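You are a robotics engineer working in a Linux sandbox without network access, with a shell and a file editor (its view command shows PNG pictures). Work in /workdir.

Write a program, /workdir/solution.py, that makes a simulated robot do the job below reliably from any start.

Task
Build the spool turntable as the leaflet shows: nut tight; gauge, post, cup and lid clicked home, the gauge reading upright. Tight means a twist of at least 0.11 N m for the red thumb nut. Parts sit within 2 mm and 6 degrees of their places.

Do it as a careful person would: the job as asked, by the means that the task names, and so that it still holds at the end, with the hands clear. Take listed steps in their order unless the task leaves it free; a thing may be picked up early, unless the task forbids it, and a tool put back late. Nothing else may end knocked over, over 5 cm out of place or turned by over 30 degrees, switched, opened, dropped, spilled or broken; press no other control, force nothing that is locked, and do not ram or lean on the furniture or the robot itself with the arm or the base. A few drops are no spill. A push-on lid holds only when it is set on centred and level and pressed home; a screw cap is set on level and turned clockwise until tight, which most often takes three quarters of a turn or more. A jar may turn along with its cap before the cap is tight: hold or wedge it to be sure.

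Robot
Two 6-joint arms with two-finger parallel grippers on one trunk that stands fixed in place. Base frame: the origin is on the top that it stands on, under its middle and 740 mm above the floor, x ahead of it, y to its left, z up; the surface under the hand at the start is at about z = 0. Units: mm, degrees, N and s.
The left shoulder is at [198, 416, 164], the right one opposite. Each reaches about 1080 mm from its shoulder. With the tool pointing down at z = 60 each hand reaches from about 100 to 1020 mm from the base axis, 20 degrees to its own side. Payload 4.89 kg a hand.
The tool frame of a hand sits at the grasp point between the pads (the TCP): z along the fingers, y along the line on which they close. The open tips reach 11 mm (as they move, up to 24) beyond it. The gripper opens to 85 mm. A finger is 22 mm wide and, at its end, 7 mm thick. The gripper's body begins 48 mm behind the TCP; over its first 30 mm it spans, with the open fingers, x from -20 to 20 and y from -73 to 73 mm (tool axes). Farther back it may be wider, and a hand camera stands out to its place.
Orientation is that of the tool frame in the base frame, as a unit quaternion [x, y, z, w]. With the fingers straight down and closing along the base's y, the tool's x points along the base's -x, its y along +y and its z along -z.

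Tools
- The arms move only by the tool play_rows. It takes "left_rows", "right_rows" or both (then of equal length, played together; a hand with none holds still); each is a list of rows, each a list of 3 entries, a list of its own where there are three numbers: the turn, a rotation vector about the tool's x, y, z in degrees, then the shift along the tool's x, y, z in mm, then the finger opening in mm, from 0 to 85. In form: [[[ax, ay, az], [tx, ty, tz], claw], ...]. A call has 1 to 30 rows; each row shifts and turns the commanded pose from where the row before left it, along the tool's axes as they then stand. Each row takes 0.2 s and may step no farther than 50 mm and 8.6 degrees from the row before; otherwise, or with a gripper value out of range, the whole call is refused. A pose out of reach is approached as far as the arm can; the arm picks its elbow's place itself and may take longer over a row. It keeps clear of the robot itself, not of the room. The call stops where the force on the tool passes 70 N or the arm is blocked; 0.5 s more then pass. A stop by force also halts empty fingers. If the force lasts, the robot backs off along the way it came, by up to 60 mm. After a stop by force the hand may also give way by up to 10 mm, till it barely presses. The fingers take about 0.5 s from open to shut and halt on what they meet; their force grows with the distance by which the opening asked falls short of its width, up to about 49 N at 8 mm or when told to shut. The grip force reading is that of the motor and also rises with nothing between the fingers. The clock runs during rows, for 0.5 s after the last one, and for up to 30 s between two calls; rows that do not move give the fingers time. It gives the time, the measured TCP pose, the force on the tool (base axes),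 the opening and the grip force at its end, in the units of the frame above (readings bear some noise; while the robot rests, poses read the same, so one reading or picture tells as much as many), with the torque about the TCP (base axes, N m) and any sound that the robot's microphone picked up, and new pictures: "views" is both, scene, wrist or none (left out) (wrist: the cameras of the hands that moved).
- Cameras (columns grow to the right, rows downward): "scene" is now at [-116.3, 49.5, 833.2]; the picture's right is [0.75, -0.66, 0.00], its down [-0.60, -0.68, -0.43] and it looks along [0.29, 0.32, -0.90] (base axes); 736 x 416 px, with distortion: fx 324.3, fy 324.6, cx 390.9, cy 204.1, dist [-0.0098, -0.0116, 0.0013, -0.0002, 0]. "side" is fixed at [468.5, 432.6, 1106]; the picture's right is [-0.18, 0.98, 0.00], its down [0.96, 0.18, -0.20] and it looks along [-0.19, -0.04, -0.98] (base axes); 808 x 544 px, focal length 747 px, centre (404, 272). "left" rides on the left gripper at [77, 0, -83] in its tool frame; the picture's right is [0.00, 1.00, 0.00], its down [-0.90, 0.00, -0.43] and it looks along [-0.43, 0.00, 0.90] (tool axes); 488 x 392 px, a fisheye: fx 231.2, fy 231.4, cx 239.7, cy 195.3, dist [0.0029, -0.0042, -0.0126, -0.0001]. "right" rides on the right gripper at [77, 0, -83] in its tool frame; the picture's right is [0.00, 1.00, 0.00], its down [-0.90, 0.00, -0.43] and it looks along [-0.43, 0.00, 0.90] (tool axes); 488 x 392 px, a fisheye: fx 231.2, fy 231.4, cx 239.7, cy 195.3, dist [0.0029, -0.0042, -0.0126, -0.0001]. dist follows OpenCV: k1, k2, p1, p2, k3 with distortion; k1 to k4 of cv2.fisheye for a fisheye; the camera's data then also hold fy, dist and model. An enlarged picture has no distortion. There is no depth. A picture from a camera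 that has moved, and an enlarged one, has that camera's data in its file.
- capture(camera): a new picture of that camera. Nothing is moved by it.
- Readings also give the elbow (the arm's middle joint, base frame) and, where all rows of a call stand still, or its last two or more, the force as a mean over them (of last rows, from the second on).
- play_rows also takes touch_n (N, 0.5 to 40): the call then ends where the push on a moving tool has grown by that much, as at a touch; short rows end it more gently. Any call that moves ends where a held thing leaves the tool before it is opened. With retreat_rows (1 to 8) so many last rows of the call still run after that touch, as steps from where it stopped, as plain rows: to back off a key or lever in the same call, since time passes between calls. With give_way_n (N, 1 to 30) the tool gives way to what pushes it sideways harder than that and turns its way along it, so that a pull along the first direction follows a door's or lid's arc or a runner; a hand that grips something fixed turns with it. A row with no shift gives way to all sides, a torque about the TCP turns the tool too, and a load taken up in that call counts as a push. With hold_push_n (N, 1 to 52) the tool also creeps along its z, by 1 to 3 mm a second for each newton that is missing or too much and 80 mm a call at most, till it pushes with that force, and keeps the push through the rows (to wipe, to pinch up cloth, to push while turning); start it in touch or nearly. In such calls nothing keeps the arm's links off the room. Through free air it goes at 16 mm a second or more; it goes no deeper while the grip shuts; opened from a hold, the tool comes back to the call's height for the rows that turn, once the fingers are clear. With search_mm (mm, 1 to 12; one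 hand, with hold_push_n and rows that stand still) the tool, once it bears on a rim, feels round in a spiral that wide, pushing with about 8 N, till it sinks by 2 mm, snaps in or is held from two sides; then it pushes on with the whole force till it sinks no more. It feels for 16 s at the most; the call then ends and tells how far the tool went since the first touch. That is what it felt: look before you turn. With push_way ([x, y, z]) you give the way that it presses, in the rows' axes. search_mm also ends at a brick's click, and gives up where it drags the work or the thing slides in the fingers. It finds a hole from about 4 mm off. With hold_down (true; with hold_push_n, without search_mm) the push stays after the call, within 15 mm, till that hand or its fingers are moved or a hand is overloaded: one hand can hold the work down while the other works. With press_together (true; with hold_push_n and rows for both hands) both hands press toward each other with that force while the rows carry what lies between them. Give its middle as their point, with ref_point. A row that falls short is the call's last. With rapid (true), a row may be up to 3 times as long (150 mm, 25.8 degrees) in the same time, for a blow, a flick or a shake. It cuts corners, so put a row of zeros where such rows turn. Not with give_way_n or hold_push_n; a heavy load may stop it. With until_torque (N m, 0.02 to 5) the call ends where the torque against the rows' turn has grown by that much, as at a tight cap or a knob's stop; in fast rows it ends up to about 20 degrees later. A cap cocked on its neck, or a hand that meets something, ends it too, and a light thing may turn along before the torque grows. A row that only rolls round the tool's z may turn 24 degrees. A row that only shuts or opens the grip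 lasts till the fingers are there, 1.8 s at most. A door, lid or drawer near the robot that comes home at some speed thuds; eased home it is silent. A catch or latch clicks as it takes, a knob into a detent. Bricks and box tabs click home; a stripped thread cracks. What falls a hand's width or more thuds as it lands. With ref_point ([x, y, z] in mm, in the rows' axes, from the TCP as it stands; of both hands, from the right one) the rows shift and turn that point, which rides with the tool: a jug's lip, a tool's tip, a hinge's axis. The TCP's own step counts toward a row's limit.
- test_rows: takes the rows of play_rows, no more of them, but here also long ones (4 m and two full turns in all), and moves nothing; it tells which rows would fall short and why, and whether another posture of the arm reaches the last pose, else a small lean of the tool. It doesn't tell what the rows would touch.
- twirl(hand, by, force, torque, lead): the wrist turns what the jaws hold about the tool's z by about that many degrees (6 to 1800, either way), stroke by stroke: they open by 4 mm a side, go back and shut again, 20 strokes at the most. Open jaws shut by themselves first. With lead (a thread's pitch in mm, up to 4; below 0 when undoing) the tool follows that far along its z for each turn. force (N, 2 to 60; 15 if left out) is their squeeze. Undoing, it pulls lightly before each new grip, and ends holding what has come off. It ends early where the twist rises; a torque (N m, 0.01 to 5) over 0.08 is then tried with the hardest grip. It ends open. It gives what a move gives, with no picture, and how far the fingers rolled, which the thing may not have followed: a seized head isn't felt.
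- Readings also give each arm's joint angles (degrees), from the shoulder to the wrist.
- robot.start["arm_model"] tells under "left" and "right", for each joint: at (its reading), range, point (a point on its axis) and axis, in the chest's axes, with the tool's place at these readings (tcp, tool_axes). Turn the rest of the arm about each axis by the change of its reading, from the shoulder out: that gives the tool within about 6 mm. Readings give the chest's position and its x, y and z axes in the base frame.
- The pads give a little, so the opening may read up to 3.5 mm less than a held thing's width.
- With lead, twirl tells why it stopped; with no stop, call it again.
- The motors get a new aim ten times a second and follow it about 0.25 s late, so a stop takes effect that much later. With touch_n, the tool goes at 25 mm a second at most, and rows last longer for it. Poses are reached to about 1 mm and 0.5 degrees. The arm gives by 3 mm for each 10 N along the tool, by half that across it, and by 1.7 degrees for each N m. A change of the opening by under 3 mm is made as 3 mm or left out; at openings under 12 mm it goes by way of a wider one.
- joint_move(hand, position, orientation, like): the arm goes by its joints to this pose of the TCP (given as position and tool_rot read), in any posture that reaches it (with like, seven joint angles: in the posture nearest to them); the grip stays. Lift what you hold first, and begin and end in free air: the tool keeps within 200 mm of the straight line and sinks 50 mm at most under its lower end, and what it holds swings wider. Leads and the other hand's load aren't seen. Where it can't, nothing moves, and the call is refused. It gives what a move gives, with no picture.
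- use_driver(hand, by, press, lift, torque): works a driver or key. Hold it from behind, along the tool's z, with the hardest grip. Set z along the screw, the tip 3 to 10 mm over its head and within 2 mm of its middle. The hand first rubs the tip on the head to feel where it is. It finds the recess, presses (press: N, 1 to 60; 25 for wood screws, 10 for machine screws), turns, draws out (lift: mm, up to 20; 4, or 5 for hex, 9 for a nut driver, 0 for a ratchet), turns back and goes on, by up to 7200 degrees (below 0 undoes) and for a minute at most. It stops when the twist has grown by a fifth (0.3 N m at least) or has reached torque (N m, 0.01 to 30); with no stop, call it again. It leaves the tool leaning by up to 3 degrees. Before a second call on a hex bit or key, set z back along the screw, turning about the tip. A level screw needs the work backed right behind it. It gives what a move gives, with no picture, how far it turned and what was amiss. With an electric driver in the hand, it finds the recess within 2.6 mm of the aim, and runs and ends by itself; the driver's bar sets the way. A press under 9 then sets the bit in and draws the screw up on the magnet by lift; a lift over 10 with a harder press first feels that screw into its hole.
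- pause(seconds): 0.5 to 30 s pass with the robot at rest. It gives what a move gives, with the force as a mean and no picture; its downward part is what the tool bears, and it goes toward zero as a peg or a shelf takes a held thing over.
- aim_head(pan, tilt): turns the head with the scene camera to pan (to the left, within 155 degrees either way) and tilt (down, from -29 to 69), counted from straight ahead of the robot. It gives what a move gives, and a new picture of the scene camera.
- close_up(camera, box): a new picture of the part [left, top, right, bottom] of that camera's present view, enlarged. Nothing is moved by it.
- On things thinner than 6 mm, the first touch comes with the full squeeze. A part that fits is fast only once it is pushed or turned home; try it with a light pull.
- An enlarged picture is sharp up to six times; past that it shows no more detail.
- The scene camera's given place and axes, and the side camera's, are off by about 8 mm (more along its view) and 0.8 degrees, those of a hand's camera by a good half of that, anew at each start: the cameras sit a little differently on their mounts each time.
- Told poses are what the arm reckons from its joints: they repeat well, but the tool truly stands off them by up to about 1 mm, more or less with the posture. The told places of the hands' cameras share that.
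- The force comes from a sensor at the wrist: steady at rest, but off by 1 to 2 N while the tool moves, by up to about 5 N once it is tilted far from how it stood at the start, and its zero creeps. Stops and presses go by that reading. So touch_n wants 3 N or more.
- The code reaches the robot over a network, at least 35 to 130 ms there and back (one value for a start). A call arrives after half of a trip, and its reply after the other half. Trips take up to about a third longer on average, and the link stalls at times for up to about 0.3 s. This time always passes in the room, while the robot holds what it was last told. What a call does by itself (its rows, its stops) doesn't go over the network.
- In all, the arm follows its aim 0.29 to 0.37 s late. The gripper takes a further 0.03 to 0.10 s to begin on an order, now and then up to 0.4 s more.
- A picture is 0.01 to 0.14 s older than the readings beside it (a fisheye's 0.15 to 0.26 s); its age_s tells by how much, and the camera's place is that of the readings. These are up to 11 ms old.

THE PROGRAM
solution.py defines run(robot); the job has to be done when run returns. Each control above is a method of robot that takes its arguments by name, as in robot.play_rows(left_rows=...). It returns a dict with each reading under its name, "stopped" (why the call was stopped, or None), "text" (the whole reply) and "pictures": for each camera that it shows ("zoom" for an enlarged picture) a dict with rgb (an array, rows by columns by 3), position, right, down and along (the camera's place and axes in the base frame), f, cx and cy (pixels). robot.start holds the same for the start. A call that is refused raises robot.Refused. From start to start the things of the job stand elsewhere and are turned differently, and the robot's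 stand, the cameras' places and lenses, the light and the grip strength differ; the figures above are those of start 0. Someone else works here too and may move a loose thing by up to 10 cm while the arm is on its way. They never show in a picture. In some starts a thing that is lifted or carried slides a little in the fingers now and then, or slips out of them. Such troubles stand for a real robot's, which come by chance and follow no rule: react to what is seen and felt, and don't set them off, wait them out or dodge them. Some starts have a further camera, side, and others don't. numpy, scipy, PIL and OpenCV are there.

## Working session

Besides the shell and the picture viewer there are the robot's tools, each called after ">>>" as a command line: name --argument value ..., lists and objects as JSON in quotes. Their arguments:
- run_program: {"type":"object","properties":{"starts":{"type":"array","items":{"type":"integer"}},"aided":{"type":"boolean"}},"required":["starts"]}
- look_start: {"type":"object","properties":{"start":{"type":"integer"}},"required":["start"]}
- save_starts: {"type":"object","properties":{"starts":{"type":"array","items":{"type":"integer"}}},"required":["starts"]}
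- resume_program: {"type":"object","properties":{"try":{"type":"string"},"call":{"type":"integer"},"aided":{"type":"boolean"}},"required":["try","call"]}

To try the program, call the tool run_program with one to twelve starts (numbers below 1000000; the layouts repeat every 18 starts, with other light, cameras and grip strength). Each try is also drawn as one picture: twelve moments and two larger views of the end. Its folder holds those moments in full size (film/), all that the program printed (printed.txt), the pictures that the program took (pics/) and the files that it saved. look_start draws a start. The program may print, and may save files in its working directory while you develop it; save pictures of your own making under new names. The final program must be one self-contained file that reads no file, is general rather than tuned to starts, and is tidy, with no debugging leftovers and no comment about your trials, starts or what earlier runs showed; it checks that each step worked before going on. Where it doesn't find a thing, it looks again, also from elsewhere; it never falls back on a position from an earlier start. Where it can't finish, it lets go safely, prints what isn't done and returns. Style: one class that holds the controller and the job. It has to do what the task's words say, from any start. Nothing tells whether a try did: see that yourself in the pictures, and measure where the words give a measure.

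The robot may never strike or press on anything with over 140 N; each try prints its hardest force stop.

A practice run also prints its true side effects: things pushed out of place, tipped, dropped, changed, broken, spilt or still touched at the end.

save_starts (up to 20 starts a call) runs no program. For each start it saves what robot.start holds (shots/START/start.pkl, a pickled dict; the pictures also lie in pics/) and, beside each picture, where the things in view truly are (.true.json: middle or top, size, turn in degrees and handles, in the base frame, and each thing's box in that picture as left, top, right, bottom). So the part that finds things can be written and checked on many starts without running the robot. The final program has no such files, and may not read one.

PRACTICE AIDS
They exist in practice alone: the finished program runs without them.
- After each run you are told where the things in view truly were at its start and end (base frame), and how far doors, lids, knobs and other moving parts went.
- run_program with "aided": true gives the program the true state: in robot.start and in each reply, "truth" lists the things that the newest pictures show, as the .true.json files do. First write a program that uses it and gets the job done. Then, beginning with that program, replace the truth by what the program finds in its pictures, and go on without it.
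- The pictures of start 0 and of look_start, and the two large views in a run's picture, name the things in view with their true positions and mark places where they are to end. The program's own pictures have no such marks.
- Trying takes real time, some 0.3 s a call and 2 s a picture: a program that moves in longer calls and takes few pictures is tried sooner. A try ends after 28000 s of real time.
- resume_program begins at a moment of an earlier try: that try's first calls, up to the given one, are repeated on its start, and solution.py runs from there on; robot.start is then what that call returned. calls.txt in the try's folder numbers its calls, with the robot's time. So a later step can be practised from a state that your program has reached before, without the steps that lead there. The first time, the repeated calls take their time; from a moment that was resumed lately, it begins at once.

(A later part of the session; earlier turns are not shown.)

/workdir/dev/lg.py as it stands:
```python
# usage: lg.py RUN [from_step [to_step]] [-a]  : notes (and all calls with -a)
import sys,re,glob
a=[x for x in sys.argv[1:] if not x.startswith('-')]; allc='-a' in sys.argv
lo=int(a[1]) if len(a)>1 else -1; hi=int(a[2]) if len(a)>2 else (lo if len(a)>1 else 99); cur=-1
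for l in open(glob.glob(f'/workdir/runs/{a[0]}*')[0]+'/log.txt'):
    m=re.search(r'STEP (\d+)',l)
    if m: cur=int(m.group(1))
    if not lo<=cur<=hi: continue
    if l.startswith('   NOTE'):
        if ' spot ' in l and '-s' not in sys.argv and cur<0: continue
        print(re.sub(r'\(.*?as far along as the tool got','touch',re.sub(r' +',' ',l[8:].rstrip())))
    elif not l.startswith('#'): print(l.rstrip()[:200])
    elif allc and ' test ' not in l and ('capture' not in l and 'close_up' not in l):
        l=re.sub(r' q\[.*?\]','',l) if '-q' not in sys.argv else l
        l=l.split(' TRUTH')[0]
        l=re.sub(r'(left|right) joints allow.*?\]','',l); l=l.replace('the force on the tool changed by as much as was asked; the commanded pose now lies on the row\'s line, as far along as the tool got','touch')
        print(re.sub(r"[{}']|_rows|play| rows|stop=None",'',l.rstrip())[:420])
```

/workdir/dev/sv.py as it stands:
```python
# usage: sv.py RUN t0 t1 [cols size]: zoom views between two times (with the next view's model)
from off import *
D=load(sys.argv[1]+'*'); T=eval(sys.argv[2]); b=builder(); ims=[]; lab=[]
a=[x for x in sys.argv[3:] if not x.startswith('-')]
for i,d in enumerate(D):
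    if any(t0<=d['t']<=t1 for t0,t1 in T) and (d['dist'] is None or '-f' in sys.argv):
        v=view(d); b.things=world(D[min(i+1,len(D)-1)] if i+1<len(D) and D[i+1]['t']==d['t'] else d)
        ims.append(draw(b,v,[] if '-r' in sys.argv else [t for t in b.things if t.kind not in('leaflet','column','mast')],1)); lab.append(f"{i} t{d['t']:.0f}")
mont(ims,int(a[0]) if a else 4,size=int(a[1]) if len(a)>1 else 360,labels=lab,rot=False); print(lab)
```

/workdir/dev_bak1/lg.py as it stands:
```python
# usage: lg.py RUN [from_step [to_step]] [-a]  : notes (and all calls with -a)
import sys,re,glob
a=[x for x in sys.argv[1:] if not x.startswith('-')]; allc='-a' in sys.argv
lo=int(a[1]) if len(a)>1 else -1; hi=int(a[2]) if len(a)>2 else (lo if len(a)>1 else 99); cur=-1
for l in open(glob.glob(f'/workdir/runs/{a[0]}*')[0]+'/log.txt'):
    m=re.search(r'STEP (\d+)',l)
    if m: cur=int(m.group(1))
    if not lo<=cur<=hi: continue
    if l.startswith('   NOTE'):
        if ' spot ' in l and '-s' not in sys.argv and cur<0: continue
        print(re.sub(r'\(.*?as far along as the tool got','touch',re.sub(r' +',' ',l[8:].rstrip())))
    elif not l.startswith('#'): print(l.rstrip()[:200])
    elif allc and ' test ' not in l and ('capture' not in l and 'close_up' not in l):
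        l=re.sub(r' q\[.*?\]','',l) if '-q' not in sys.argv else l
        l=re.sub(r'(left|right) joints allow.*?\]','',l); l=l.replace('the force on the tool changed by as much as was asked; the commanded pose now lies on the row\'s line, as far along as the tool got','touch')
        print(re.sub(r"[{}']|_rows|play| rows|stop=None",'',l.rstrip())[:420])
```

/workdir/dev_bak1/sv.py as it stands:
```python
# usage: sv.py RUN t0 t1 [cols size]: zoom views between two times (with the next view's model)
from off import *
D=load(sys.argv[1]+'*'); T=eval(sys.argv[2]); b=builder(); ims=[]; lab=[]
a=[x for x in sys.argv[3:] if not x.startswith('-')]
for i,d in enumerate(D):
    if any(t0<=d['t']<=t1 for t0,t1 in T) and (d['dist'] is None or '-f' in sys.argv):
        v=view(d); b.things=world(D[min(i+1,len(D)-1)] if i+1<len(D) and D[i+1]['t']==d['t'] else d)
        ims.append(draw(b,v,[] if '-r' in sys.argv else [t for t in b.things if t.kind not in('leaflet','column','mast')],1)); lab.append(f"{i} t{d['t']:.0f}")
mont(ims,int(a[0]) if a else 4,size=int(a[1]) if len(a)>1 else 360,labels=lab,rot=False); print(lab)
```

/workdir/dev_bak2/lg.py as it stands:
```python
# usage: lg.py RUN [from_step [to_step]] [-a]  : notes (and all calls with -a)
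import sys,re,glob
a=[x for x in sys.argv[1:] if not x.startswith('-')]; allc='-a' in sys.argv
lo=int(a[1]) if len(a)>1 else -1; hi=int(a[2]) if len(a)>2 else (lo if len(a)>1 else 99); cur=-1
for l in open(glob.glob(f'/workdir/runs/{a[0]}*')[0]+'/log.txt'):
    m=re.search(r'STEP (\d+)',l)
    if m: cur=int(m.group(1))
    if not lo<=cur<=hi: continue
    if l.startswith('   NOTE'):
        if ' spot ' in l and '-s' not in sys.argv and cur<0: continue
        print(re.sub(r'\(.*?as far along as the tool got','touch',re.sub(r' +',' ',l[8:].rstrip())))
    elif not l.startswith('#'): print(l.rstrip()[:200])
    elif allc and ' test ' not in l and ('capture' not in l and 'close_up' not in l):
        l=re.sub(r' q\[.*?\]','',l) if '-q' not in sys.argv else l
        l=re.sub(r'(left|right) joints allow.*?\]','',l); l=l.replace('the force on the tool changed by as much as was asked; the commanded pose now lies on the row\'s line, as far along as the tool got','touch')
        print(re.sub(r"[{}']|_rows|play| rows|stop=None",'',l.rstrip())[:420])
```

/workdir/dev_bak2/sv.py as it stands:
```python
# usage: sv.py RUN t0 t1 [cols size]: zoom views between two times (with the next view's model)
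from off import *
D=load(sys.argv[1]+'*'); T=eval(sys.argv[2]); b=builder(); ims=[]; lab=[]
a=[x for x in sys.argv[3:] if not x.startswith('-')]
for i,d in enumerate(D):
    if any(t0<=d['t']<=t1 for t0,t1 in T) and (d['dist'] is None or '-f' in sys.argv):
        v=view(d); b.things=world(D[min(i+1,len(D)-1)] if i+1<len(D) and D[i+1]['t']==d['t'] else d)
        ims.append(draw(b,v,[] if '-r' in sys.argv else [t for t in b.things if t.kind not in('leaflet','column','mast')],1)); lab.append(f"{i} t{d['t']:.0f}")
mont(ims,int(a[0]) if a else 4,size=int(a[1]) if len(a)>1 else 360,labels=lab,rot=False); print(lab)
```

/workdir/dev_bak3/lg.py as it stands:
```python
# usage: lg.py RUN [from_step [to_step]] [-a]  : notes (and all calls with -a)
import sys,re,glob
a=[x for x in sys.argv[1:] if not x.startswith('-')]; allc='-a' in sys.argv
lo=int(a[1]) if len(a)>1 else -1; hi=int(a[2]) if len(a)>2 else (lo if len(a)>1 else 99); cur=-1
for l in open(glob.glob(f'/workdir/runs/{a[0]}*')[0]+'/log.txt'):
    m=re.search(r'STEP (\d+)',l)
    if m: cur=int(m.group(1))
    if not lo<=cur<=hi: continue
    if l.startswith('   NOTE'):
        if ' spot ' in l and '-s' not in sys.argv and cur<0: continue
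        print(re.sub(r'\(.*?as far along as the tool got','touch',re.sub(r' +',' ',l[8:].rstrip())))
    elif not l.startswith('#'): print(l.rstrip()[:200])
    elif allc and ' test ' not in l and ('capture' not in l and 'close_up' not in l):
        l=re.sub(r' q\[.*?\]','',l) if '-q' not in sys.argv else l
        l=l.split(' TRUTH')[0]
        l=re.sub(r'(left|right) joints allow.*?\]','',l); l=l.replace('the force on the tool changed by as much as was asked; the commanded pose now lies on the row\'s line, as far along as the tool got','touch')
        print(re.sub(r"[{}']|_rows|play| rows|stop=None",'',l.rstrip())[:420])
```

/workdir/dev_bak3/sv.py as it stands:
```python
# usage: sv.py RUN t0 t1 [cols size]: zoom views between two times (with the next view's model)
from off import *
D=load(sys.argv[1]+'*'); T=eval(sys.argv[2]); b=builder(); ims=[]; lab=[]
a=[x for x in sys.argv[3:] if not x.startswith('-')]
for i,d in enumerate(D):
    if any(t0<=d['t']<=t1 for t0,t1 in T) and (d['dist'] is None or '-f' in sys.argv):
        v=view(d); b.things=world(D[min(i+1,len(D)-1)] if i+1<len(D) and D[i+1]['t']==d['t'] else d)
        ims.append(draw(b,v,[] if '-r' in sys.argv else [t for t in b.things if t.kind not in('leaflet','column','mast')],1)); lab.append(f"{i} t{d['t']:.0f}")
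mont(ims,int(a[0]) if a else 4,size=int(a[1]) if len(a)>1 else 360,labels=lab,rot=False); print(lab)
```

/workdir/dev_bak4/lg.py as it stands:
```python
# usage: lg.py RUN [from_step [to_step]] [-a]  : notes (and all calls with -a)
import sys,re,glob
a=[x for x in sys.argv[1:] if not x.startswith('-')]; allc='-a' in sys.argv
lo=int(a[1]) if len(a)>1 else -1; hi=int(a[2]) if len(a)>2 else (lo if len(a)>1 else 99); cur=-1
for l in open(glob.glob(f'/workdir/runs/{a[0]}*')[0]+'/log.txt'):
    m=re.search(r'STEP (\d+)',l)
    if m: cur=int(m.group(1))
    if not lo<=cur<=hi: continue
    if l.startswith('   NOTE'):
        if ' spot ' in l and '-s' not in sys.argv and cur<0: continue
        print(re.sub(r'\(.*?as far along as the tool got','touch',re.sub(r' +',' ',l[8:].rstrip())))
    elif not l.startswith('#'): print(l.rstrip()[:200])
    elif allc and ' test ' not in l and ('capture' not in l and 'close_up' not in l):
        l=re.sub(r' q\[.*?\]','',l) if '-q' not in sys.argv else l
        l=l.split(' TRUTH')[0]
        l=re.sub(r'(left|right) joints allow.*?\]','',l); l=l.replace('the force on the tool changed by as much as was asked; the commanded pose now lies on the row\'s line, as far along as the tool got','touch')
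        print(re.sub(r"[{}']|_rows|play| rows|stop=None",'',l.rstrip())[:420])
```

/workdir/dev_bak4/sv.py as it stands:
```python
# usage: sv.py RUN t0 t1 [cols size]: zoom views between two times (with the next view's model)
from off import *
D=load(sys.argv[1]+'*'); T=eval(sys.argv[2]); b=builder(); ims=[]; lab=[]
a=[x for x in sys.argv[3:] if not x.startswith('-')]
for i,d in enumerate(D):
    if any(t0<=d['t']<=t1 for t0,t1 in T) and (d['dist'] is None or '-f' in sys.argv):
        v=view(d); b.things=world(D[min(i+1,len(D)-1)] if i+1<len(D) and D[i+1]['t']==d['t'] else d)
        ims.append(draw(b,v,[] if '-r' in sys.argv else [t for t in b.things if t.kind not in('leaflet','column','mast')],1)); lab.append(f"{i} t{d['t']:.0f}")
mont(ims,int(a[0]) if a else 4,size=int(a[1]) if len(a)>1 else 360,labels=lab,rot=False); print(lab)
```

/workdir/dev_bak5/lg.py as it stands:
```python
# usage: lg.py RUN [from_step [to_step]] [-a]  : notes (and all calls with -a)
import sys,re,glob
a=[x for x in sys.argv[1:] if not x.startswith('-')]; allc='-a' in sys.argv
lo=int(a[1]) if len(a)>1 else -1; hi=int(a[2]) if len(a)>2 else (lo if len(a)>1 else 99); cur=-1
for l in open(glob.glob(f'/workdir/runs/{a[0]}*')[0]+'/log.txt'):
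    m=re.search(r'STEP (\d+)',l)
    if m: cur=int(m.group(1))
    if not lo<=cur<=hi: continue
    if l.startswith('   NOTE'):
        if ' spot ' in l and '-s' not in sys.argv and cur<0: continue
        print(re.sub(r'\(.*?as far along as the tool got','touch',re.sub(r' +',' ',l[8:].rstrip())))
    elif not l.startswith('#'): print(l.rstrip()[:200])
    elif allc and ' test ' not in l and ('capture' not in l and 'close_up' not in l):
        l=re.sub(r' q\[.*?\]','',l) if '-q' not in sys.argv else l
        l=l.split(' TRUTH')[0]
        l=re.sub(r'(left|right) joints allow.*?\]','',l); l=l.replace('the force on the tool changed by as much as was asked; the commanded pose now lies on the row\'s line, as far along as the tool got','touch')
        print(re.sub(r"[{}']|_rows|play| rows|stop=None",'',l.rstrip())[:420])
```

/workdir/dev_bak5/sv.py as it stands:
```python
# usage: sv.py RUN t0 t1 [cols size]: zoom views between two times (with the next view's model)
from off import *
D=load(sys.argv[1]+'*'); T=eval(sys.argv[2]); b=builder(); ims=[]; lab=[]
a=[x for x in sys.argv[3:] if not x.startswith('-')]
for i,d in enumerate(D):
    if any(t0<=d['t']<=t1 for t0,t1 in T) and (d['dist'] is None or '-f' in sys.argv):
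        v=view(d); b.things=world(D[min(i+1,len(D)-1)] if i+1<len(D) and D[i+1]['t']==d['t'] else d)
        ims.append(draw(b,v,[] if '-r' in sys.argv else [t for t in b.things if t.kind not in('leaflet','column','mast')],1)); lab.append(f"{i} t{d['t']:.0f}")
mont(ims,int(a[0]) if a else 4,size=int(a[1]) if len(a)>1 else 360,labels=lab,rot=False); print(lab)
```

>>> run_program --starts '[129,130,131,132,133,134,135,136]'

```text
start 129: the program ran to its end; ended at 1197 s after 624 calls; force stops 0; side effects: none; picture: runs/040_start129/film.png
truly, at the start (base frame, mm): turntable base middle [298.0, 423.0, 31.0], turned -91.0 degrees; race disc middle [241.0, 625.0, 7.0], turned -103.0 degrees; ball cage middle [169.0, 762.0, 7.0], turned -101.0 degrees; spool platter middle [189.0, 225.0, 10.0], turned -107.0 degrees; sample spool middle [523.0, 111.0, 22.0], turned -56.0 degrees; steel ball middle [387.0, 694.0, 13.0], turned -84.0 degrees; steel ball middle [393.0, 648.0, 13.0], turned -84.0 degrees; steel ball middle [398.0, 602.0, 13.0], turned -84.0 degrees; steel ball middle [433.0, 699.0, 13.0], turned -84.0 degrees; steel ball middle [438.0, 653.0, 13.0], turned -84.0 degrees; steel ball middle [443.0, 607.0, 13.0], turned -84.0 degrees; felt plug middle [476.0, 223.0, 9.0], turned -75.0 degrees; desiccant pod middle [276.0, 811.0, 20.0], turned -96.0 degrees; desiccant pod middle [581.0, 754.0, 20.0], turned -64.0 degrees; red thumb nut middle [163.0, 118.0, 7.0], turned -58.0 degrees; wiper post middle [360.0, 247.0, 24.0], turned -122.0 degrees
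truly, at the end (base frame, mm): turntable base middle [297.0, 416.0, 31.0], turned -91.0 degrees; race disc middle [298.0, 441.0, 19.0], turned -133.0 degrees; ball cage middle [298.0, 441.0, 22.0], turned -151.0 degrees; spool platter middle [298.0, 441.0, 40.0], turned 162.0 degrees; sample spool middle [298.0, 441.0, 58.0], turned -87.0 degrees; steel ball middle [267.0, 460.0, 23.0], turned -158.0 degrees; steel ball middle [329.0, 459.0, 23.0], turned -111.0 degrees; steel ball middle [297.0, 404.0, 23.0], turned -53.0 degrees; steel ball middle [266.0, 424.0, 23.0], turned -111.0 degrees; steel ball middle [298.0, 479.0, 23.0], turned -34.0 degrees; steel ball middle [328.0, 423.0, 23.0], turned 21.0 degrees; felt plug middle [338.0, 335.0, 72.0], turned -61.0 degrees; desiccant pod middle [249.0, 508.0, 32.0], turned -141.0 degrees; desiccant pod middle [349.0, 506.0, 32.0], turned 55.0 degrees; red thumb nut middle [298.0, 441.0, 58.0], turned -128.0 degrees; wiper post middle [338.0, 335.0, 36.0], turned -123.0 degrees
troubles: [] cpu 110

start 130: the program ran to its end; ended at 1392 s after 687 calls; force stops 0; side effects: none; picture: runs/040_start130/film.png
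truly, at the start (base frame, mm): turntable base middle [210.0, 419.0, 31.0], turned -92.0 degrees; race disc middle [72.0, 627.0, 7.0], turned -119.0 degrees; ball cage middle [123.0, 778.0, 7.0], turned -77.0 degrees; spool platter middle [188.0, 217.0, 10.0], turned -89.0 degrees; sample spool middle [403.0, 112.0, 22.0], turned -128.0 degrees; steel ball middle [301.0, 713.0, 13.0], turned -90.0 degrees; steel ball middle [300.0, 667.0, 13.0], turned -90.0 degrees; steel ball middle [300.0, 621.0, 13.0], turned -90.0 degrees; steel ball middle [347.0, 713.0, 13.0], turned -90.0 degrees; steel ball middle [346.0, 667.0, 13.0], turned -90.0 degrees; steel ball middle [346.0, 621.0, 13.0], turned -90.0 degrees; felt plug middle [294.0, 166.0, 9.0], turned -103.0 degrees; desiccant pod middle [240.0, 707.0, 20.0], turned -63.0 degrees; desiccant pod middle [411.0, 717.0, 20.0], turned -78.0 degrees; red thumb nut middle [9.0, 235.0, 7.0], turned -92.0 degrees; wiper post middle [296.0, 268.0, 24.0], turned -69.0 degrees
truly, at the end (base frame, mm): turntable base middle [254.0, 403.0, 31.0], turned -101.0 degrees; race disc middle [259.0, 428.0, 19.0], turned 140.0 degrees; ball cage middle [259.0, 428.0, 22.0], turned -161.0 degrees; spool platter middle [259.0, 428.0, 40.0], turned -159.0 degrees; sample spool middle [258.0, 428.0, 58.0], turned -155.0 degrees; steel ball middle [232.0, 452.0, 23.0], turned 166.0 degrees; steel ball middle [294.0, 440.0, 23.0], turned -134.0 degrees; steel ball middle [252.0, 393.0, 23.0], turned 139.0 degrees; steel ball middle [225.0, 416.0, 23.0], turned -147.0 degrees; steel ball middle [267.0, 464.0, 23.0], turned -87.0 degrees; steel ball middle [287.0, 405.0, 23.0], turned -178.0 degrees; felt plug middle [280.0, 317.0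, 72.0], turned -99.0 degrees; desiccant pod middle [222.0, 502.0, 32.0], turned -118.0 degrees; desiccant pod middle [320.0, 484.0, 32.0], turned -89.0 degrees; red thumb nut middle [259.0, 428.0, 58.0], turned -142.0 degrees; wiper post middle [280.0, 317.0, 36.0], turned -49.0 degrees
troubles: ['810s the fingers did not close on the nut'] cpu 165

start 131: the program ran to its end; ended at 1404 s after 704 calls; force stops 0; side effects: none; picture: runs/040_start131/film.png
truly, at the start (base frame, mm): turntable base middle [306.0, 430.0, 31.0], turned -98.0 degrees; race disc middle [188.0, 629.0, 7.0], turned -107.0 degrees; ball cage middle [281.0, 787.0, 7.0], turned -83.0 degrees; spool platter middle [289.0, 229.0, 10.0], turned -98.0 degrees; sample spool middle [490.0, 94.0, 22.0], turned -71.0 degrees; steel ball middle [410.0, 698.0, 13.0], turned -99.0 degrees; steel ball middle [402.0, 653.0, 13.0], turned -99.0 degrees; steel ball middle [395.0, 607.0, 13.0], turned -99.0 degrees; steel ball middle [455.0, 691.0, 13.0], turned -99.0 degrees; steel ball middle [448.0, 645.0, 13.0], turned -99.0 degrees; steel ball middle [441.0, 600.0, 13.0], turned -99.0 degrees; felt plug middle [470.0, 208.0, 9.0], turned -112.0 degrees; desiccant pod middle [333.0, 692.0, 20.0], turned -68.0 degrees; desiccant pod middle [526.0, 749.0, 20.0], turned -126.0 degrees; red thumb nut middle [128.0, 221.0, 7.0], turned -100.0 degrees; wiper post middle [478.0, 303.0, 24.0], turned -52.0 degrees
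truly, at the end (base frame, mm): turntable base middle [300.0, 414.0, 31.0], turned -98.0 degrees; race disc middle [303.0, 439.0, 19.0], turned -159.0 degrees; ball cage middle [303.0, 440.0, 22.0], turned -98.0 degrees; spool platter middle [303.0, 439.0, 40.0], turned 180.0 degrees; sample spool middle [303.0, 438.0, 58.0], turned -93.0 degrees; steel ball middle [276.0, 462.0, 23.0], turned 172.0 degrees; steel ball middle [337.0, 453.0, 23.0], turned -127.0 degrees; steel ball middle [299.0, 404.0, 23.0], turned -68.0 degrees; steel ball middle [271.0, 425.0, 23.0], turned -128.0 degrees; steel ball middle [308.0, 476.0, 23.0], turned 127.0 degrees; steel ball middle [332.0, 418.0, 23.0], turned -9.0 degrees; felt plug middle [331.0, 329.0, 72.0], turned -89.0 degrees; desiccant pod middle [263.0, 511.0, 32.0], turned -60.0 degrees; desiccant pod middle [362.0, 498.0, 32.0], turned -134.0 degrees; red thumb nut middle [303.0, 439.0, 58.0], turned 168.0 degrees; wiper post middle [331.0, 329.0, 36.0], turned -30.0 degrees
troubles: ['431s the cage slipped out of the fingers', '1216s the lid has slid in the fingers'] cpu 151

start 132: the program ran to its end; ended at 1286 s after 627 calls; force stops 0; side effects: none; picture: runs/040_start132/film.png
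truly, at the start (base frame, mm): turntable base middle [312.0, 441.0, 31.0], turned -80.0 degrees; race disc middle [294.0, 643.0, 7.0], turned -90.0 degrees; ball cage middle [203.0, 775.0, 7.0], turned -89.0 degrees; spool platter middle [229.0, 238.0, 10.0], turned -103.0 degrees; sample spool middle [499.0, 82.0, 22.0], turned -100.0 degrees; steel ball middle [394.0, 714.0, 13.0], turned -89.0 degrees; steel ball middle [394.0, 668.0, 13.0], turned -89.0 degrees; steel ball middle [395.0, 622.0, 13.0], turned -89.0 degrees; steel ball middle [440.0, 714.0, 13.0], turned -89.0 degrees; steel ball middle [440.0, 668.0, 13.0], turned -89.0 degrees; steel ball middle [441.0, 622.0, 13.0], turned -89.0 degrees; felt plug middle [447.0, 232.0, 9.0], turned -60.0 degrees; desiccant pod middle [333.0, 808.0, 20.0], turned -94.0 degrees; desiccant pod middle [457.0, 825.0, 20.0], turned -95.0 degrees; red thumb nut middle [329.0, 258.0, 7.0], turned -93.0 degrees; wiper post middle [370.0, 263.0, 24.0], turned -76.0 degrees
truly, at the end (base frame, mm): turntable base middle [326.0, 411.0, 31.0], turned -80.0 degrees; race disc middle [322.0, 435.0, 19.0], turned -124.0 degrees; ball cage middle [322.0, 436.0, 22.0], turned -140.0 degrees; spool platter middle [322.0, 435.0, 40.0], turned 177.0 degrees; sample spool middle [322.0, 435.0, 58.0], turned -133.0 degrees; steel ball middle [288.0, 448.0, 23.0], turned -164.0 degrees; steel ball middle [350.0, 459.0, 23.0], turned -102.0 degrees; steel ball middle [329.0, 400.0, 23.0], turned -30.0 degrees; steel ball middle [295.0, 412.0, 23.0], turned -103.0 degrees; steel ball middle [316.0, 471.0, 23.0], turned 151.0 degrees; steel ball middle [356.0, 423.0, 23.0], turned 30.0 degrees; felt plug middle [382.0, 339.0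, 72.0], turned -50.0 degrees; desiccant pod middle [262.0, 491.0, 32.0], turned -128.0 degrees; desiccant pod middle [359.0, 509.0, 32.0], turned -99.0 degrees; red thumb nut middle [322.0, 435.0, 58.0], turned -151.0 degrees; wiper post middle [382.0, 339.0, 36.0], turned -81.0 degrees
troubles: [] cpu 119

start 133: the program ran to its end; ended at 1488 s after 735 calls; force stops 0; side effects: none; picture: runs/040_start133/film.png
truly, at the start (base frame, mm): turntable base middle [283.0, 423.0, 31.0], turned -92.0 degrees; race disc middle [81.0, 553.0, 7.0], turned -96.0 degrees; ball cage middle [131.0, 770.0, 7.0], turned -64.0 degrees; spool platter middle [97.0, 249.0, 10.0], turned -115.0 degrees; sample spool middle [433.0, 121.0, 22.0], turned -123.0 degrees; steel ball middle [312.0, 699.0, 13.0], turned -85.0 degrees; steel ball middle [316.0, 653.0, 13.0], turned -85.0 degrees; steel ball middle [320.0, 607.0, 13.0], turned -85.0 degrees; steel ball middle [358.0, 703.0, 13.0], turned -85.0 degrees; steel ball middle [362.0, 657.0, 13.0], turned -85.0 degrees; steel ball middle [366.0, 612.0, 13.0], turned -85.0 degrees; felt plug middle [391.0, 313.0, 9.0], turned -92.0 degrees; desiccant pod middle [242.0, 779.0, 20.0], turned -76.0 degrees; desiccant pod middle [426.0, 739.0, 20.0], turned -74.0 degrees; red thumb nut middle [108.0, 125.0, 7.0], turned -59.0 degrees; wiper post middle [257.0, 223.0, 24.0], turned -86.0 degrees
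truly, at the end (base frame, mm): turntable base middle [283.0, 422.0, 31.0], turned -92.0 degrees; race disc middle [283.0, 447.0, 19.0], turned -129.0 degrees; ball cage middle [283.0, 448.0, 22.0], turned -152.0 degrees; spool platter middle [283.0, 446.0, 40.0], turned 139.0 degrees; sample spool middle [283.0, 446.0, 58.0], turned 176.0 degrees; steel ball middle [253.0, 467.0, 23.0], turned -174.0 degrees; steel ball middle [315.0, 465.0, 23.0], turned -113.0 degrees; steel ball middle [282.0, 412.0, 23.0], turned 147.0 degrees; steel ball middle [252.0, 431.0, 23.0], turned -128.0 degrees; steel ball middle [285.0, 484.0, 23.0], turned -53.0 degrees; steel ball middle [314.0, 428.0, 23.0], turned -24.0 degrees; felt plug middle [322.0, 341.0, 72.0], turned -65.0 degrees; desiccant pod middle [335.0, 511.0, 32.0], turned -125.0 degrees; desiccant pod middle [236.0, 514.0, 32.0], turned -106.0 degrees; red thumb nut middle [283.0, 447.0, 58.0], turned -173.0 degrees; wiper post middle [322.0, 340.0, 36.0], turned -91.0 degrees
troubles: ['232s the pod has slid in the fingers', '1197s the felt slipped out of the fingers', '1337s the spool has slid in the fingers'] cpu 181

start 134: the program ran to its end; ended at 1576 s after 773 calls; force stops 0; side effects: none; picture: runs/040_start134/film.png
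truly, at the start (base frame, mm): turntable base middle [309.0, 429.0, 31.0], turned -110.0 degrees; race disc middle [255.0, 624.0, 7.0], turned -92.0 degrees; ball cage middle [194.0, 764.0, 7.0], turned -97.0 degrees; spool platter middle [285.0, 223.0, 10.0], turned -92.0 degrees; sample spool middle [467.0, 117.0, 22.0], turned -82.0 degrees; steel ball middle [380.0, 720.0, 13.0], turned -94.0 degrees; steel ball middle [376.0, 674.0, 13.0], turned -94.0 degrees; steel ball middle [373.0, 628.0, 13.0], turned -94.0 degrees; steel ball middle [426.0, 717.0, 13.0], turned -94.0 degrees; steel ball middle [422.0, 671.0, 13.0], turned -94.0 degrees; steel ball middle [419.0, 625.0, 13.0], turned -94.0 degrees; felt plug middle [532.0, 230.0, 9.0], turned -63.0 degrees; desiccant pod middle [309.0, 804.0, 20.0], turned -65.0 degrees; desiccant pod middle [397.0, 816.0, 20.0], turned -101.0 degrees; red thumb nut middle [165.0, 238.0, 7.0], turned -63.0 degrees; wiper post middle [456.0, 323.0, 24.0], turned -111.0 degrees
truly, at the end (base frame, mm): turntable base middle [303.0, 414.0, 31.0], turned -110.0 degrees; race disc middle [312.0, 437.0, 19.0], turned -91.0 degrees; ball cage middle [312.0, 437.0, 22.0], turned -170.0 degrees; spool platter middle [311.0, 437.0, 40.0], turned -171.0 degrees; sample spool middle [310.0, 436.0, 58.0], turned -131.0 degrees; steel ball middle [289.0, 465.0, 23.0], turned 160.0 degrees; steel ball middle [349.0, 443.0, 23.0], turned -136.0 degrees; steel ball middle [300.0, 403.0, 23.0], turned -94.0 degrees; steel ball middle [277.0, 431.0, 23.0], turned -138.0 degrees; steel ball middle [325.0, 472.0, 23.0], turned -78.0 degrees; steel ball middle [335.0, 410.0, 23.0], turned -4.0 degrees; felt plug middle [315.0, 324.0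, 72.0], turned -52.0 degrees; desiccant pod middle [286.0, 516.0, 32.0], turned -85.0 degrees; desiccant pod middle [381.0, 482.0, 32.0], turned -122.0 degrees; red thumb nut middle [311.0, 437.0, 58.0], turned -158.0 degrees; wiper post middle [315.0, 324.0, 36.0], turned -94.0 degrees
troubles: ['1067s the post has slid in the fingers', '1236s the right hand fell short'] cpu 161

start 135: the program ran to its end; ended at 1293 s after 617 calls; force stops 0; side effects: none; picture: runs/040_start135/film.png
truly, at the start (base frame, mm): turntable base middle [272.0, 415.0, 31.0], turned -94.0 degrees; race disc middle [114.0, 621.0, 7.0], turned -96.0 degrees; ball cage middle [105.0, 785.0, 7.0], turned -56.0 degrees; spool platter middle [66.0, 285.0, 10.0], turned -83.0 degrees; sample spool middle [424.0, 142.0, 22.0], turned -90.0 degrees; steel ball middle [302.0, 696.0, 13.0], turned -100.0 degrees; steel ball middle [294.0, 650.0, 13.0], turned -100.0 degrees; steel ball middle [286.0, 605.0, 13.0], turned -100.0 degrees; steel ball middle [347.0, 688.0, 13.0], turned -100.0 degrees; steel ball middle [339.0, 643.0, 13.0], turned -100.0 degrees; steel ball middle [332.0, 597.0, 13.0], turned -100.0 degrees; felt plug middle [250.0, 166.0, 9.0], turned -58.0 degrees; desiccant pod middle [302.0, 801.0, 20.0], turned -53.0 degrees; desiccant pod middle [233.0, 825.0, 20.0], turned -101.0 degrees; red thumb nut middle [140.0, 164.0, 7.0], turned -87.0 degrees; wiper post middle [275.0, 240.0, 24.0], turned -68.0 degrees
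truly, at the end (base frame, mm): turntable base middle [271.0, 415.0, 31.0], turned -94.0 degrees; race disc middle [273.0, 440.0, 19.0], turned -160.0 degrees; ball cage middle [273.0, 441.0, 22.0], turned -154.0 degrees; spool platter middle [273.0, 440.0, 40.0], turned -87.0 degrees; sample spool middle [273.0, 440.0, 58.0], turned -124.0 degrees; steel ball middle [244.0, 461.0, 23.0], turned 170.0 degrees; steel ball middle [306.0, 458.0, 23.0], turned -148.0 degrees; steel ball middle [271.0, 406.0, 23.0], turned 127.0 degrees; steel ball middle [241.0, 426.0, 23.0], turned -163.0 degrees; steel ball middle [276.0, 478.0, 23.0], turned -83.0 degrees; steel ball middle [303.0, 421.0, 23.0], turned 171.0 degrees; felt plug middle [307.0, 332.0, 72.0], turned -62.0 degrees; desiccant pod middle [228.0, 510.0, 32.0], turned -117.0 degrees; desiccant pod middle [328.0, 502.0, 32.0], turned -151.0 degrees; red thumb nut middle [273.0, 440.0, 58.0], turned -162.0 degrees; wiper post middle [307.0, 332.0, 36.0], turned -69.0 degrees
troubles: [] cpu 137

start 136: the program ran to its end; ended at 1366 s after 666 calls; force stops 0; side effects: none; picture: runs/040_start136/film.png
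truly, at the start (base frame, mm): turntable base middle [303.0, 426.0, 31.0], turned -97.0 degrees; race disc middle [211.0, 620.0, 7.0], turned -92.0 degrees; ball cage middle [213.0, 780.0, 7.0], turned -98.0 degrees; spool platter middle [266.0, 234.0, 10.0], turned -94.0 degrees; sample spool middle [471.0, 110.0, 22.0], turned -102.0 degrees; steel ball middle [400.0, 702.0, 13.0], turned -100.0 degrees; steel ball middle [391.0, 656.0, 13.0], turned -100.0 degrees; steel ball middle [383.0, 611.0, 13.0], turned -100.0 degrees; steel ball middle [445.0, 694.0, 13.0], turned -100.0 degrees; steel ball middle [437.0, 648.0, 13.0], turned -100.0 degrees; steel ball middle [428.0, 603.0, 13.0], turned -100.0 degrees; felt plug middle [367.0, 271.0, 9.0], turned -95.0 degrees; desiccant pod middle [409.0, 821.0, 20.0], turned -107.0 degrees; desiccant pod middle [506.0, 718.0, 20.0], turned -122.0 degrees; red thumb nut middle [152.0, 129.0, 7.0], turned -82.0 degrees; wiper post middle [414.0, 341.0, 24.0], turned -118.0 degrees
truly, at the end (base frame, mm): turntable base middle [290.0, 418.0, 31.0], turned -96.0 degrees; race disc middle [292.0, 443.0, 19.0], turned -142.0 degrees; ball cage middle [293.0, 443.0, 22.0], turned -156.0 degrees; spool platter middle [293.0, 443.0, 40.0], turned -175.0 degrees; sample spool middle [293.0, 442.0, 58.0], turned -122.0 degrees; steel ball middle [263.0, 463.0, 23.0], turned 173.0 degrees; steel ball middle [326.0, 458.0, 23.0], turned -132.0 degrees; steel ball middle [288.0, 406.0, 23.0], turned -75.0 degrees; steel ball middle [259.0, 428.0, 23.0], turned -128.0 degrees; steel ball middle [296.0, 479.0, 23.0], turned 126.0 degrees; steel ball middle [322.0, 421.0, 23.0], turned -9.0 degrees; felt plug middle [323.0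, 334.0, 72.0], turned -86.0 degrees; desiccant pod middle [349.0, 503.0, 32.0], turned -135.0 degrees; desiccant pod middle [249.0, 514.0, 32.0], turned -127.0 degrees; red thumb nut middle [292.0, 443.0, 58.0], turned -164.0 degrees; wiper post middle [324.0, 334.0, 36.0], turned -125.0 degrees
troubles: ['217s the pod is not where it was'] cpu 133
```

```bash
cd /workdir/dev && mkdir -p ../dev_bak5 && cp *.py *.sh ../dev_bak5/ && for s in 129 130 131 132 133 134 135 136; do echo "== $s"; python3 lg.py 040_start$s | grep "inserted.*True\|pushed\|twirl\|SLID" | cut -d' ' -f2- | cut -c1-110 | tr '\n' ';'; echo; done
```

```text
== 129
307s inserted -0.3 True;861s twirl [298. 441. 80.8] None;922s twirl [297.7 441.2 79. ] None;956s twirl [297.5 440.9 78.3] the twist at the wrist rose to the torque asked for;967s pushed [ 0.1 -0.15 -0.37] False;1006s inserted 0.1 True;1045s inserted -0.4 True;1121s inserted -0.6 True;
== 130
345s inserted 0.1 True;1043s twirl [259.2 427.3 81.57] None;1105s twirl [258.8 428.1 79.37] None;1140s twirl [259.1 427.2 78.67] the twist at the wrist rose to the torque asked for;1152s pushed [0.02 0.01 0.5 ] False;1187s inserted 0.1 True;1233s inserted -10.5 True;1313s inserted 0.2 True;
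== 131
312s inserted -0.5 True;960s twirl [303.8 438.4 81.54] None;1022s twirl [303.4 438.5 80.04] None;1056s twirl [303.4 438.5 79.44] the twist at the wrist rose to the torque asked for;1068s pushed [-0.37 -0.13 -0.44] False;1101s inserted -0.1 True;1149s inserted -0.09 True;1325s inserted -0.1 True;
== 132
326s inserted -0.1 True;919s twirl [323.2 435.6 81. ] None;982s twirl [322.1 434.4 79.8] None;1017s twirl [322.5 434.7 78.6] the twist at the wrist rose to the torque asked for;1029s pushed [ 0.1 0.13 -0.22] False;1072s inserted -5.69 True;1115s inserted -0.0 True;1200s inserted -0.2 True;
== 133
433s inserted 0.0 True;975s twirl [283.8 447. 80.8] None;1034s twirl [283.6 445.7 78.8] None;1070s twirl [283.3 446.2 78.5] the twist at the wrist rose to the torque asked for;1081s pushed [-0.12 0.37 0.12] False;1119s inserted -0.2 True;1163s inserted -12.3 True;1248s pushed [ 0.12 0.8 -3.67] False;1292s inserted -0.1 True;
== 134
326s inserted -0.2 True;400s SLID;466s SLID;471s SLID;934s twirl [310.3 436.3 82.42] None;997s twirl [311. 437. 79.82] None;1032s twirl [311.2 436.7 79.62] the twist at the wrist rose to the torque asked for;1044s pushed [0.03 0.32 0.05] False;1159s inserted -0.08 True;1185s SLID;1234s pushed [ 2.08 2.68 -53.89] False;1410s inserted -16.79 True;1480s SLID;1494s inserted -0.15 True;
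== 135
342s inserted -0.19 True;928s twirl [273.8 441.2 81.51] None;990s twirl [273.2 439.5 79.51] None;1025s twirl [272.9 439.9 79.41] the twist at the wrist rose to the torque asked for;1037s pushed [-0.17 0.11 -0.46] False;1079s inserted -4.39 True;1132s inserted -9.5 True;1215s inserted -0.4 True;
== 136
418s inserted -0.0 True;1008s twirl [292. 442.7 82.69] None;1070s twirl [291.6 443.8 80.89] None;1106s twirl [291.7 442.9 80.09] the twist at the wrist rose to the torque asked for;1118s pushed [-0.01 -0.66 0.13] False;1155s inserted 0.3 True;1205s inserted -21.59 True;1287s inserted -0.2 True;
```

```bash
cd /workdir/dev && for s in 130 131 133 134 136; do echo "== $s"; python3 lg.py 040_start$s | grep -B4 -A1 "TROUBLE" | cut -c1-150; done
```

```text
== 130
#436 792s STEP 12 nut
#436 792s plan nut (90, 0) 4.63
#440 802s sight nut 0.8 True [ 0.06 -0.38 0. ] -0.0
#445 810s grip nut 0.0 29.9 [ 1.2 0.1 -0.7] [ 0.13 -0.3 0.67]
#445 810s TROUBLE the fingers did not close on the nut
 at mount_next:1949 > pick:1707 > grasp:1636 RuntimeError
== 131
#226 415s sight cage 0.89 True [0.15 1.43 0. ] 37.0
#230 422s grip cage 40.0 43.4 [-0.9 -0.3 0.2] [-0.03 0.37 -0.25]
#231 422s sight cage 0.87 True [-0.09 0.2 0. ] 36.97
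#232 422s marks 671 0.92
#234 431s TROUBLE the cage slipped out of the fingers
 at mount_next:1950 > insert:1744 > take_aim:1728 > travel:857 > glide:756 > play:747 RuntimeError
--
#599 1202s grip lid 29.7 43.6 [-0.4 -0.7 1.2] [0.39 0.38 0.14]
#600 1202s sight lid 0.48 True [0.13 0.26 0. ] -0.0
#601 1202s marks 573 0.64
#605 1216s in hand 0.05 0.73 [-0.38 -0. -2.43] 0.5 29.7
#605 1216s TROUBLE the lid has slid in the fingers
 at mount_next:1950 > insert:1744 > take_aim:1729 > check_grip:1569 RuntimeError
== 133
#117 223s grip pod 25.3 46.9 [-0.6 -0.2 0. ] [-0.49 -0.14 -0.47]
#118 223s sight pod 0.43 True [-0.52 0.19 0. ] -0.0
#119 223s marks 817 0.78
#123 232s in hand 0.29 0.56 [-0.66 -0. 5.3 ] -0.28 25.3
#123 232s TROUBLE the pod has slid in the fingers
 at mount_next:1950 > insert:1744 > take_aim:1729 > check_grip:1569 RuntimeError
--
#582 1188s base 0.64 [-0.14 -0.36 0. ] [283.07 420.11 0. ] -91.63
#583 1188s support 0.8 [-0.23 0.08 -0. ] [322.57 339.87 50. ] -91.63
#586 1191s in hand 0.95 0.94 [ 0.03 -0. 0.05] -0.18 19.6
#589 1196s lowered stopped in row 5 touch 3.5 [-0.7 -0.3 -0.5]
#590 1197s TROUBLE the felt slipped out of the fingers
 at mount_next:1950 > insert:1764 > press:1615 > play:747 RuntimeError
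--
#659 1314s grip spool 25.3 46.5 [-1.5 0.3 1.7] [0.62 0.06 1.4 ]
#660 1314s sight spool 0.82 True [0.49 0.22 0. ] -0.0
#661 1314s marks 548 0.9
#665 1337s in hand 0.44 0.54 [-0.23 0. 3.53] -0.01 25.3
#665 1337s TROUBLE the spool has slid in the fingers
 at mount_next:1950 > insert:1744 > take_aim:1729 > check_grip:1569 RuntimeError
== 134
#492 1061s grip post 15.9 45.2 [-1.3 -1.3 0.3] [-0.61 -0.5 -0.18]
#493 1061s sight post 0.48 True [0.46 0.51 0. ] -0.0
#494 1061s marks 242 0.81
#497 1067s in hand 0.11 0.31 [-2.48 -0. -1.88] 2.7 15.6
#497 1067s TROUBLE the post has slid in the fingers
 at mount_next:1950 > insert:1744 > take_aim:1729 > check_grip:1569 RuntimeError
--
#589 1230s pressed 52 {} 20.4 [-0.4 -7.9 46.3] False
#590 1232s pressed 52 {} 18.4 [ -1.5 -10.4 50.9] False
#591 1234s pressed 52 {} 0.1 [ -1.9 -11.3 50.8] False
#591 1234s pushed [ 2.08 2.68 -53.89] False
#592 1236s TROUBLE the right hand fell short
 at mount_next:1951 > finish:1828 > push_home:1810 > rise:1623 > glide:768 RuntimeError
== 136
#107 208s placed 0.67 True [ 0.55 -0.08 -0.6 ] 0.0
#107 208s STEP 1 pod
#107 208s plan pod (60, 0) 4.08
#111 217s sight pod 0.02 False [-6.01 3.97 0. ] -0.0
#111 217s TROUBLE the pod is not where it was
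 at mount_next:1949 > pick:1704 LookupError
```

```bash
cd /workdir/dev && python3 lg.py 040_start134 14 14 | grep -v stranger | cut -c1-170 | head -70; python3 lg.py 040_start130 12 12 | cut -c1-170 | head -30
```

```text
#551 1165s STEP 14 cup
#551 1165s plan cup (60, 0) 4.14
#554 1170s sight cup 0.64 True [-0.49 0.84 0. ] -0.0
#558 1178s grip cup 29.7 45.7 [-0.7 -0.8 0.3] [-0.19 -0.06 0.02]
#559 1178s sight cup 0.43 True [-0.1 0.03 0. ] -0.0
#560 1178s marks 620 0.71
#563 1185s in hand 0.23 0.93 [ 0.33 -0. -4.1 ] -1.03 29.7
#563 1185s SLID
#564 1185s base 0.61 [ 0.08 0.07 -0. ] [302.47 412.49 0. ] -109.58
#565 1185s support 0.79 [-0.41 0.16 -0. ] [314.86 323.63 12. ] -109.58
#568 1188s in hand 0.92 0.92 [-0.09 -0. 0.03] 0.15 29.7
#571 1194s lowered stopped in row 7 touch 1.4 [-0.2 -0.8 0.8]
#572 1196s pressed 12 {} 0.2 [-2.3 -3.9 12.1] False
#573 1199s pressed 25 {} 0.1 [-3.6 -8.8 26.2] False
#574 1201s pressed 38 {} 9.1 [-3.1 -3.7 30. ] False
#575 1204s pressed 38 {} 5.0 [-2.4 -4.6 36.5] False
#576 1206s pressed 38 {} 11.7 [-0.1 -1. 28.3] False
#577 1208s pressed 38 {} 4.1 [-0.9 -3.8 38. ] False
#578 1210s pressed 38 {} 0.0 [-1.1 -3.2 37.7] False
#578 1210s inserted -28.8 False
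#582 1217s base 0.6 [-0.34 0.31 0. ] [302.42 412.94 0. ] -109.53
#583 1217s placed 0.51 True [ 0.31 0.08 -1.63] 0.0
#587 1225s pressed 36 {} 14.3 [-1. -1.5 33.5] False
#588 1227s pressed 36 {} 0.5 [ 0.7 0. 35.5] False
#589 1230s pressed 52 {} 20.4 [-0.4 -7.9 46.3] False
#590 1232s pressed 52 {} 18.4 [ -1.5 -10.4 50.9] False
#591 1234s pressed 52 {} 0.1 [ -1.9 -11.3 50.8] False
#591 1234s pushed [ 2.08 2.68 -53.89] False
#592 1236s TROUBLE the right hand fell short
 at mount_next:1951 > finish:1828 > push_home:1810 > rise:1623 > glide:768 RuntimeError
#599 1248s base 0.56 [ 0.66 -0.91 0.06] [303.42 413.46 0. ] -109.59
#602 1254s outlook right -40
#608 1263s made out cup 0.67 [314.58 323.65 54.5 ] [0.14 0.21 0.97] [(0.67, 10), (0.66, 10), (0.56, 170), (0.55, 170), (0.38, 150)]
#608 1263s take up right 56.47 -4.74 2.87
#614 1286s grip cup 29.7 45.0 [-1. -0.9 0.2] [-0.03 0.16 -0.05]
#619 1302s put down [258.94 198.39 31.28] 10.0 [0.26 1.01 0.13]
#627 1316s base 0.54 [-0.24 0.11 -0.02] [303.15 413.47 0. ] -109.68
#631 1324s outlook right -40
#638 1336s made out cup 0.72 [259.99 201.05 0.22] [-0. -0. 1.] [(0.72, 0), (0.58, 180), (0.32, 150), (0.3, 150), (0.29, 30)]
#638 1336s plan cup (60, 0) 4.27
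#641 1355s base 0.54 [ 0.25 -0.17 0.02] [303.46 413.51 0. ] -109.67
#643 1355s placed 0.7 True [-0.8 0.75 -1.27] 0.0
#643 1355s plan cup (60, 0) 4.27
#647 1365s sight cup 0.66 True [0.09 0.14 0. ] -0.0
#651 1372s grip cup 29.7 45.9 [-0.6 -0.9 0.1] [-0.06 -0.19 0.22]
#652 1372s sight cup 0.44 True [-0.03 0.01 0. ] -0.0
#653 1372s marks 966 0.7
#657 1386s in hand 0.88 0.88 [-0.1 -0. 0.1] 0.07 29.7
#658 1386s base 0.61 [0.8 0.72 0. ] [302.68 412.77 0. ] -109.56
#659 1386s support 0.8 [0.11 0.18 0. ] [314.91 323.82 12. ] -109.56
#662 1390s in hand 0.84 0.84 [-0.11 0. 0.12] 0.08 29.7
#665 1395s lowered stopped in row 5 touch 7.2 [-1.1 -0.7 1. ]
#666 1395s in hand 0.83 0.83 [-0.1 0. -0. ] 0.2 29.7
#667 1397s pressed 8 {} 0.3 [-2.9 -1. 7.9] False
#668 1397s in hand 0.83 0.83 [-0.07 0. -0.03] 0.2 29.7
#669 1400s pressed 8 {'search_mm': 3} 5.6 [-1.8 -0.8 1. ] False
#670 1403s pressed 12 {} 0.2 [-2.9 -3.3 11.9] False
#671 1405s pressed 25 {} 0.2 [-4.6 -7.7 24.3] False
#672 1407s pressed 38 {} 12.4 [-3. -3.2 31.2] False
#673 1410s pressed 38 {} 5.3 [-5.8 -2.1 30.1] True
#673 1410s inserted -16.79 True
#677 1416s base 0.6 [ 0.03 -0.17 0. ] [302.85 412.73 0. ] -109.7
#678 1416s placed 0.47 True [ 0.05 0.13 -0.66] 0.0
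#436 792s STEP 12 nut
#436 792s plan nut (90, 0) 4.63
#440 802s sight nut 0.8 True [ 0.06 -0.38 0. ] -0.0
#445 810s grip nut 0.0 29.9 [ 1.2 0.1 -0.7] [ 0.13 -0.3 0.67]
#445 810s TROUBLE the fingers did not close on the nut
 at mount_next:1949 > pick:1707 > grasp:1636 RuntimeError
#452 824s base 0.65 [ 0.01 -0.74 -0. ] [254.85 402.5 0. ] -100.97
#456 833s outlook right -40
#456 833s stranger [ 9.65 288.79 6.5 ] 0.8
#456 833s stranger [ 17.43 302.41 6.5 ] 0.25
#462 843s made out nut 0.0 [ 12.86 252.09 34.71] [-0.4 -0.61 0.69] [(0.0, 170), (0.0, 160), (0.0, 150), (0.0, 140), (0.0, 90)]
#468 859s made out nut 0.85 [ 9.98 290.83 0.03] [-0. -0.02 1. ] [(0.85, 0), (0.84, 0), (0.82, 180), (0.81, 180), (0.8, 180)]
#468 859s plan nut None inf
#468 859s plan nut None inf
#468 859s take up right 90.0 20.0 4.41
#474 877s grip nut 22.1 37.9 [1.9 1.3 1.4] [0.47 0.56 0.37]
#478 887s put down [100.43 196.3 29.39] 20.0 [ 0.37 0.8 -0.21]
#485 900s base 0.66 [0.03 0.08 0. ] [254.76 402.48 0. ] -100.91
#489 908s outlook right -40
#489 908s stranger [101.51 200.25 6.5 ] 0.74
#495 917s made out nut 0.85 [100.71 200.75 0.53] [-0.01 -0.02 1. ] [(0.85, 0), (0.81, 180), (0.71, 10), (0.7, 170), (0.68, 10)]
#495 917s plan nut (75, 0) 4.56
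#499 934s base 0.65 [ 0.21 -0.23 0.02] [254.94 402.22 0. ] -100.96
#501 934s placed 0.7 True [-1.16 0.41 0.31] 0.0
#502 934s placed 0.7 True [-0.45 0.54 0.04] 0.0
#502 934s plan nut (75, 0) 4.56
#506 942s sight nut 0.82 True [ 0.22 -0.08 0. ] -0.0
#510 949s grip nut 22.1 38.2 [2.7 0.3 1.2] [ 0.29 0.78 -0.23]
#511 949s sight nut 0.69 True [0.53 0.27 0. ] -0.0
#512 949s marks 710 0.74
```

```bash
cd /workdir/dev && python3 sv.py 040_start134 "[(1168,1275)]" 4 330
```

```text
['145 t1170', '146 t1178', '147 t1178', '148 t1185', '150 t1185', '151 t1188', '153 t1217', '156 t1258', '157 t1263']
```

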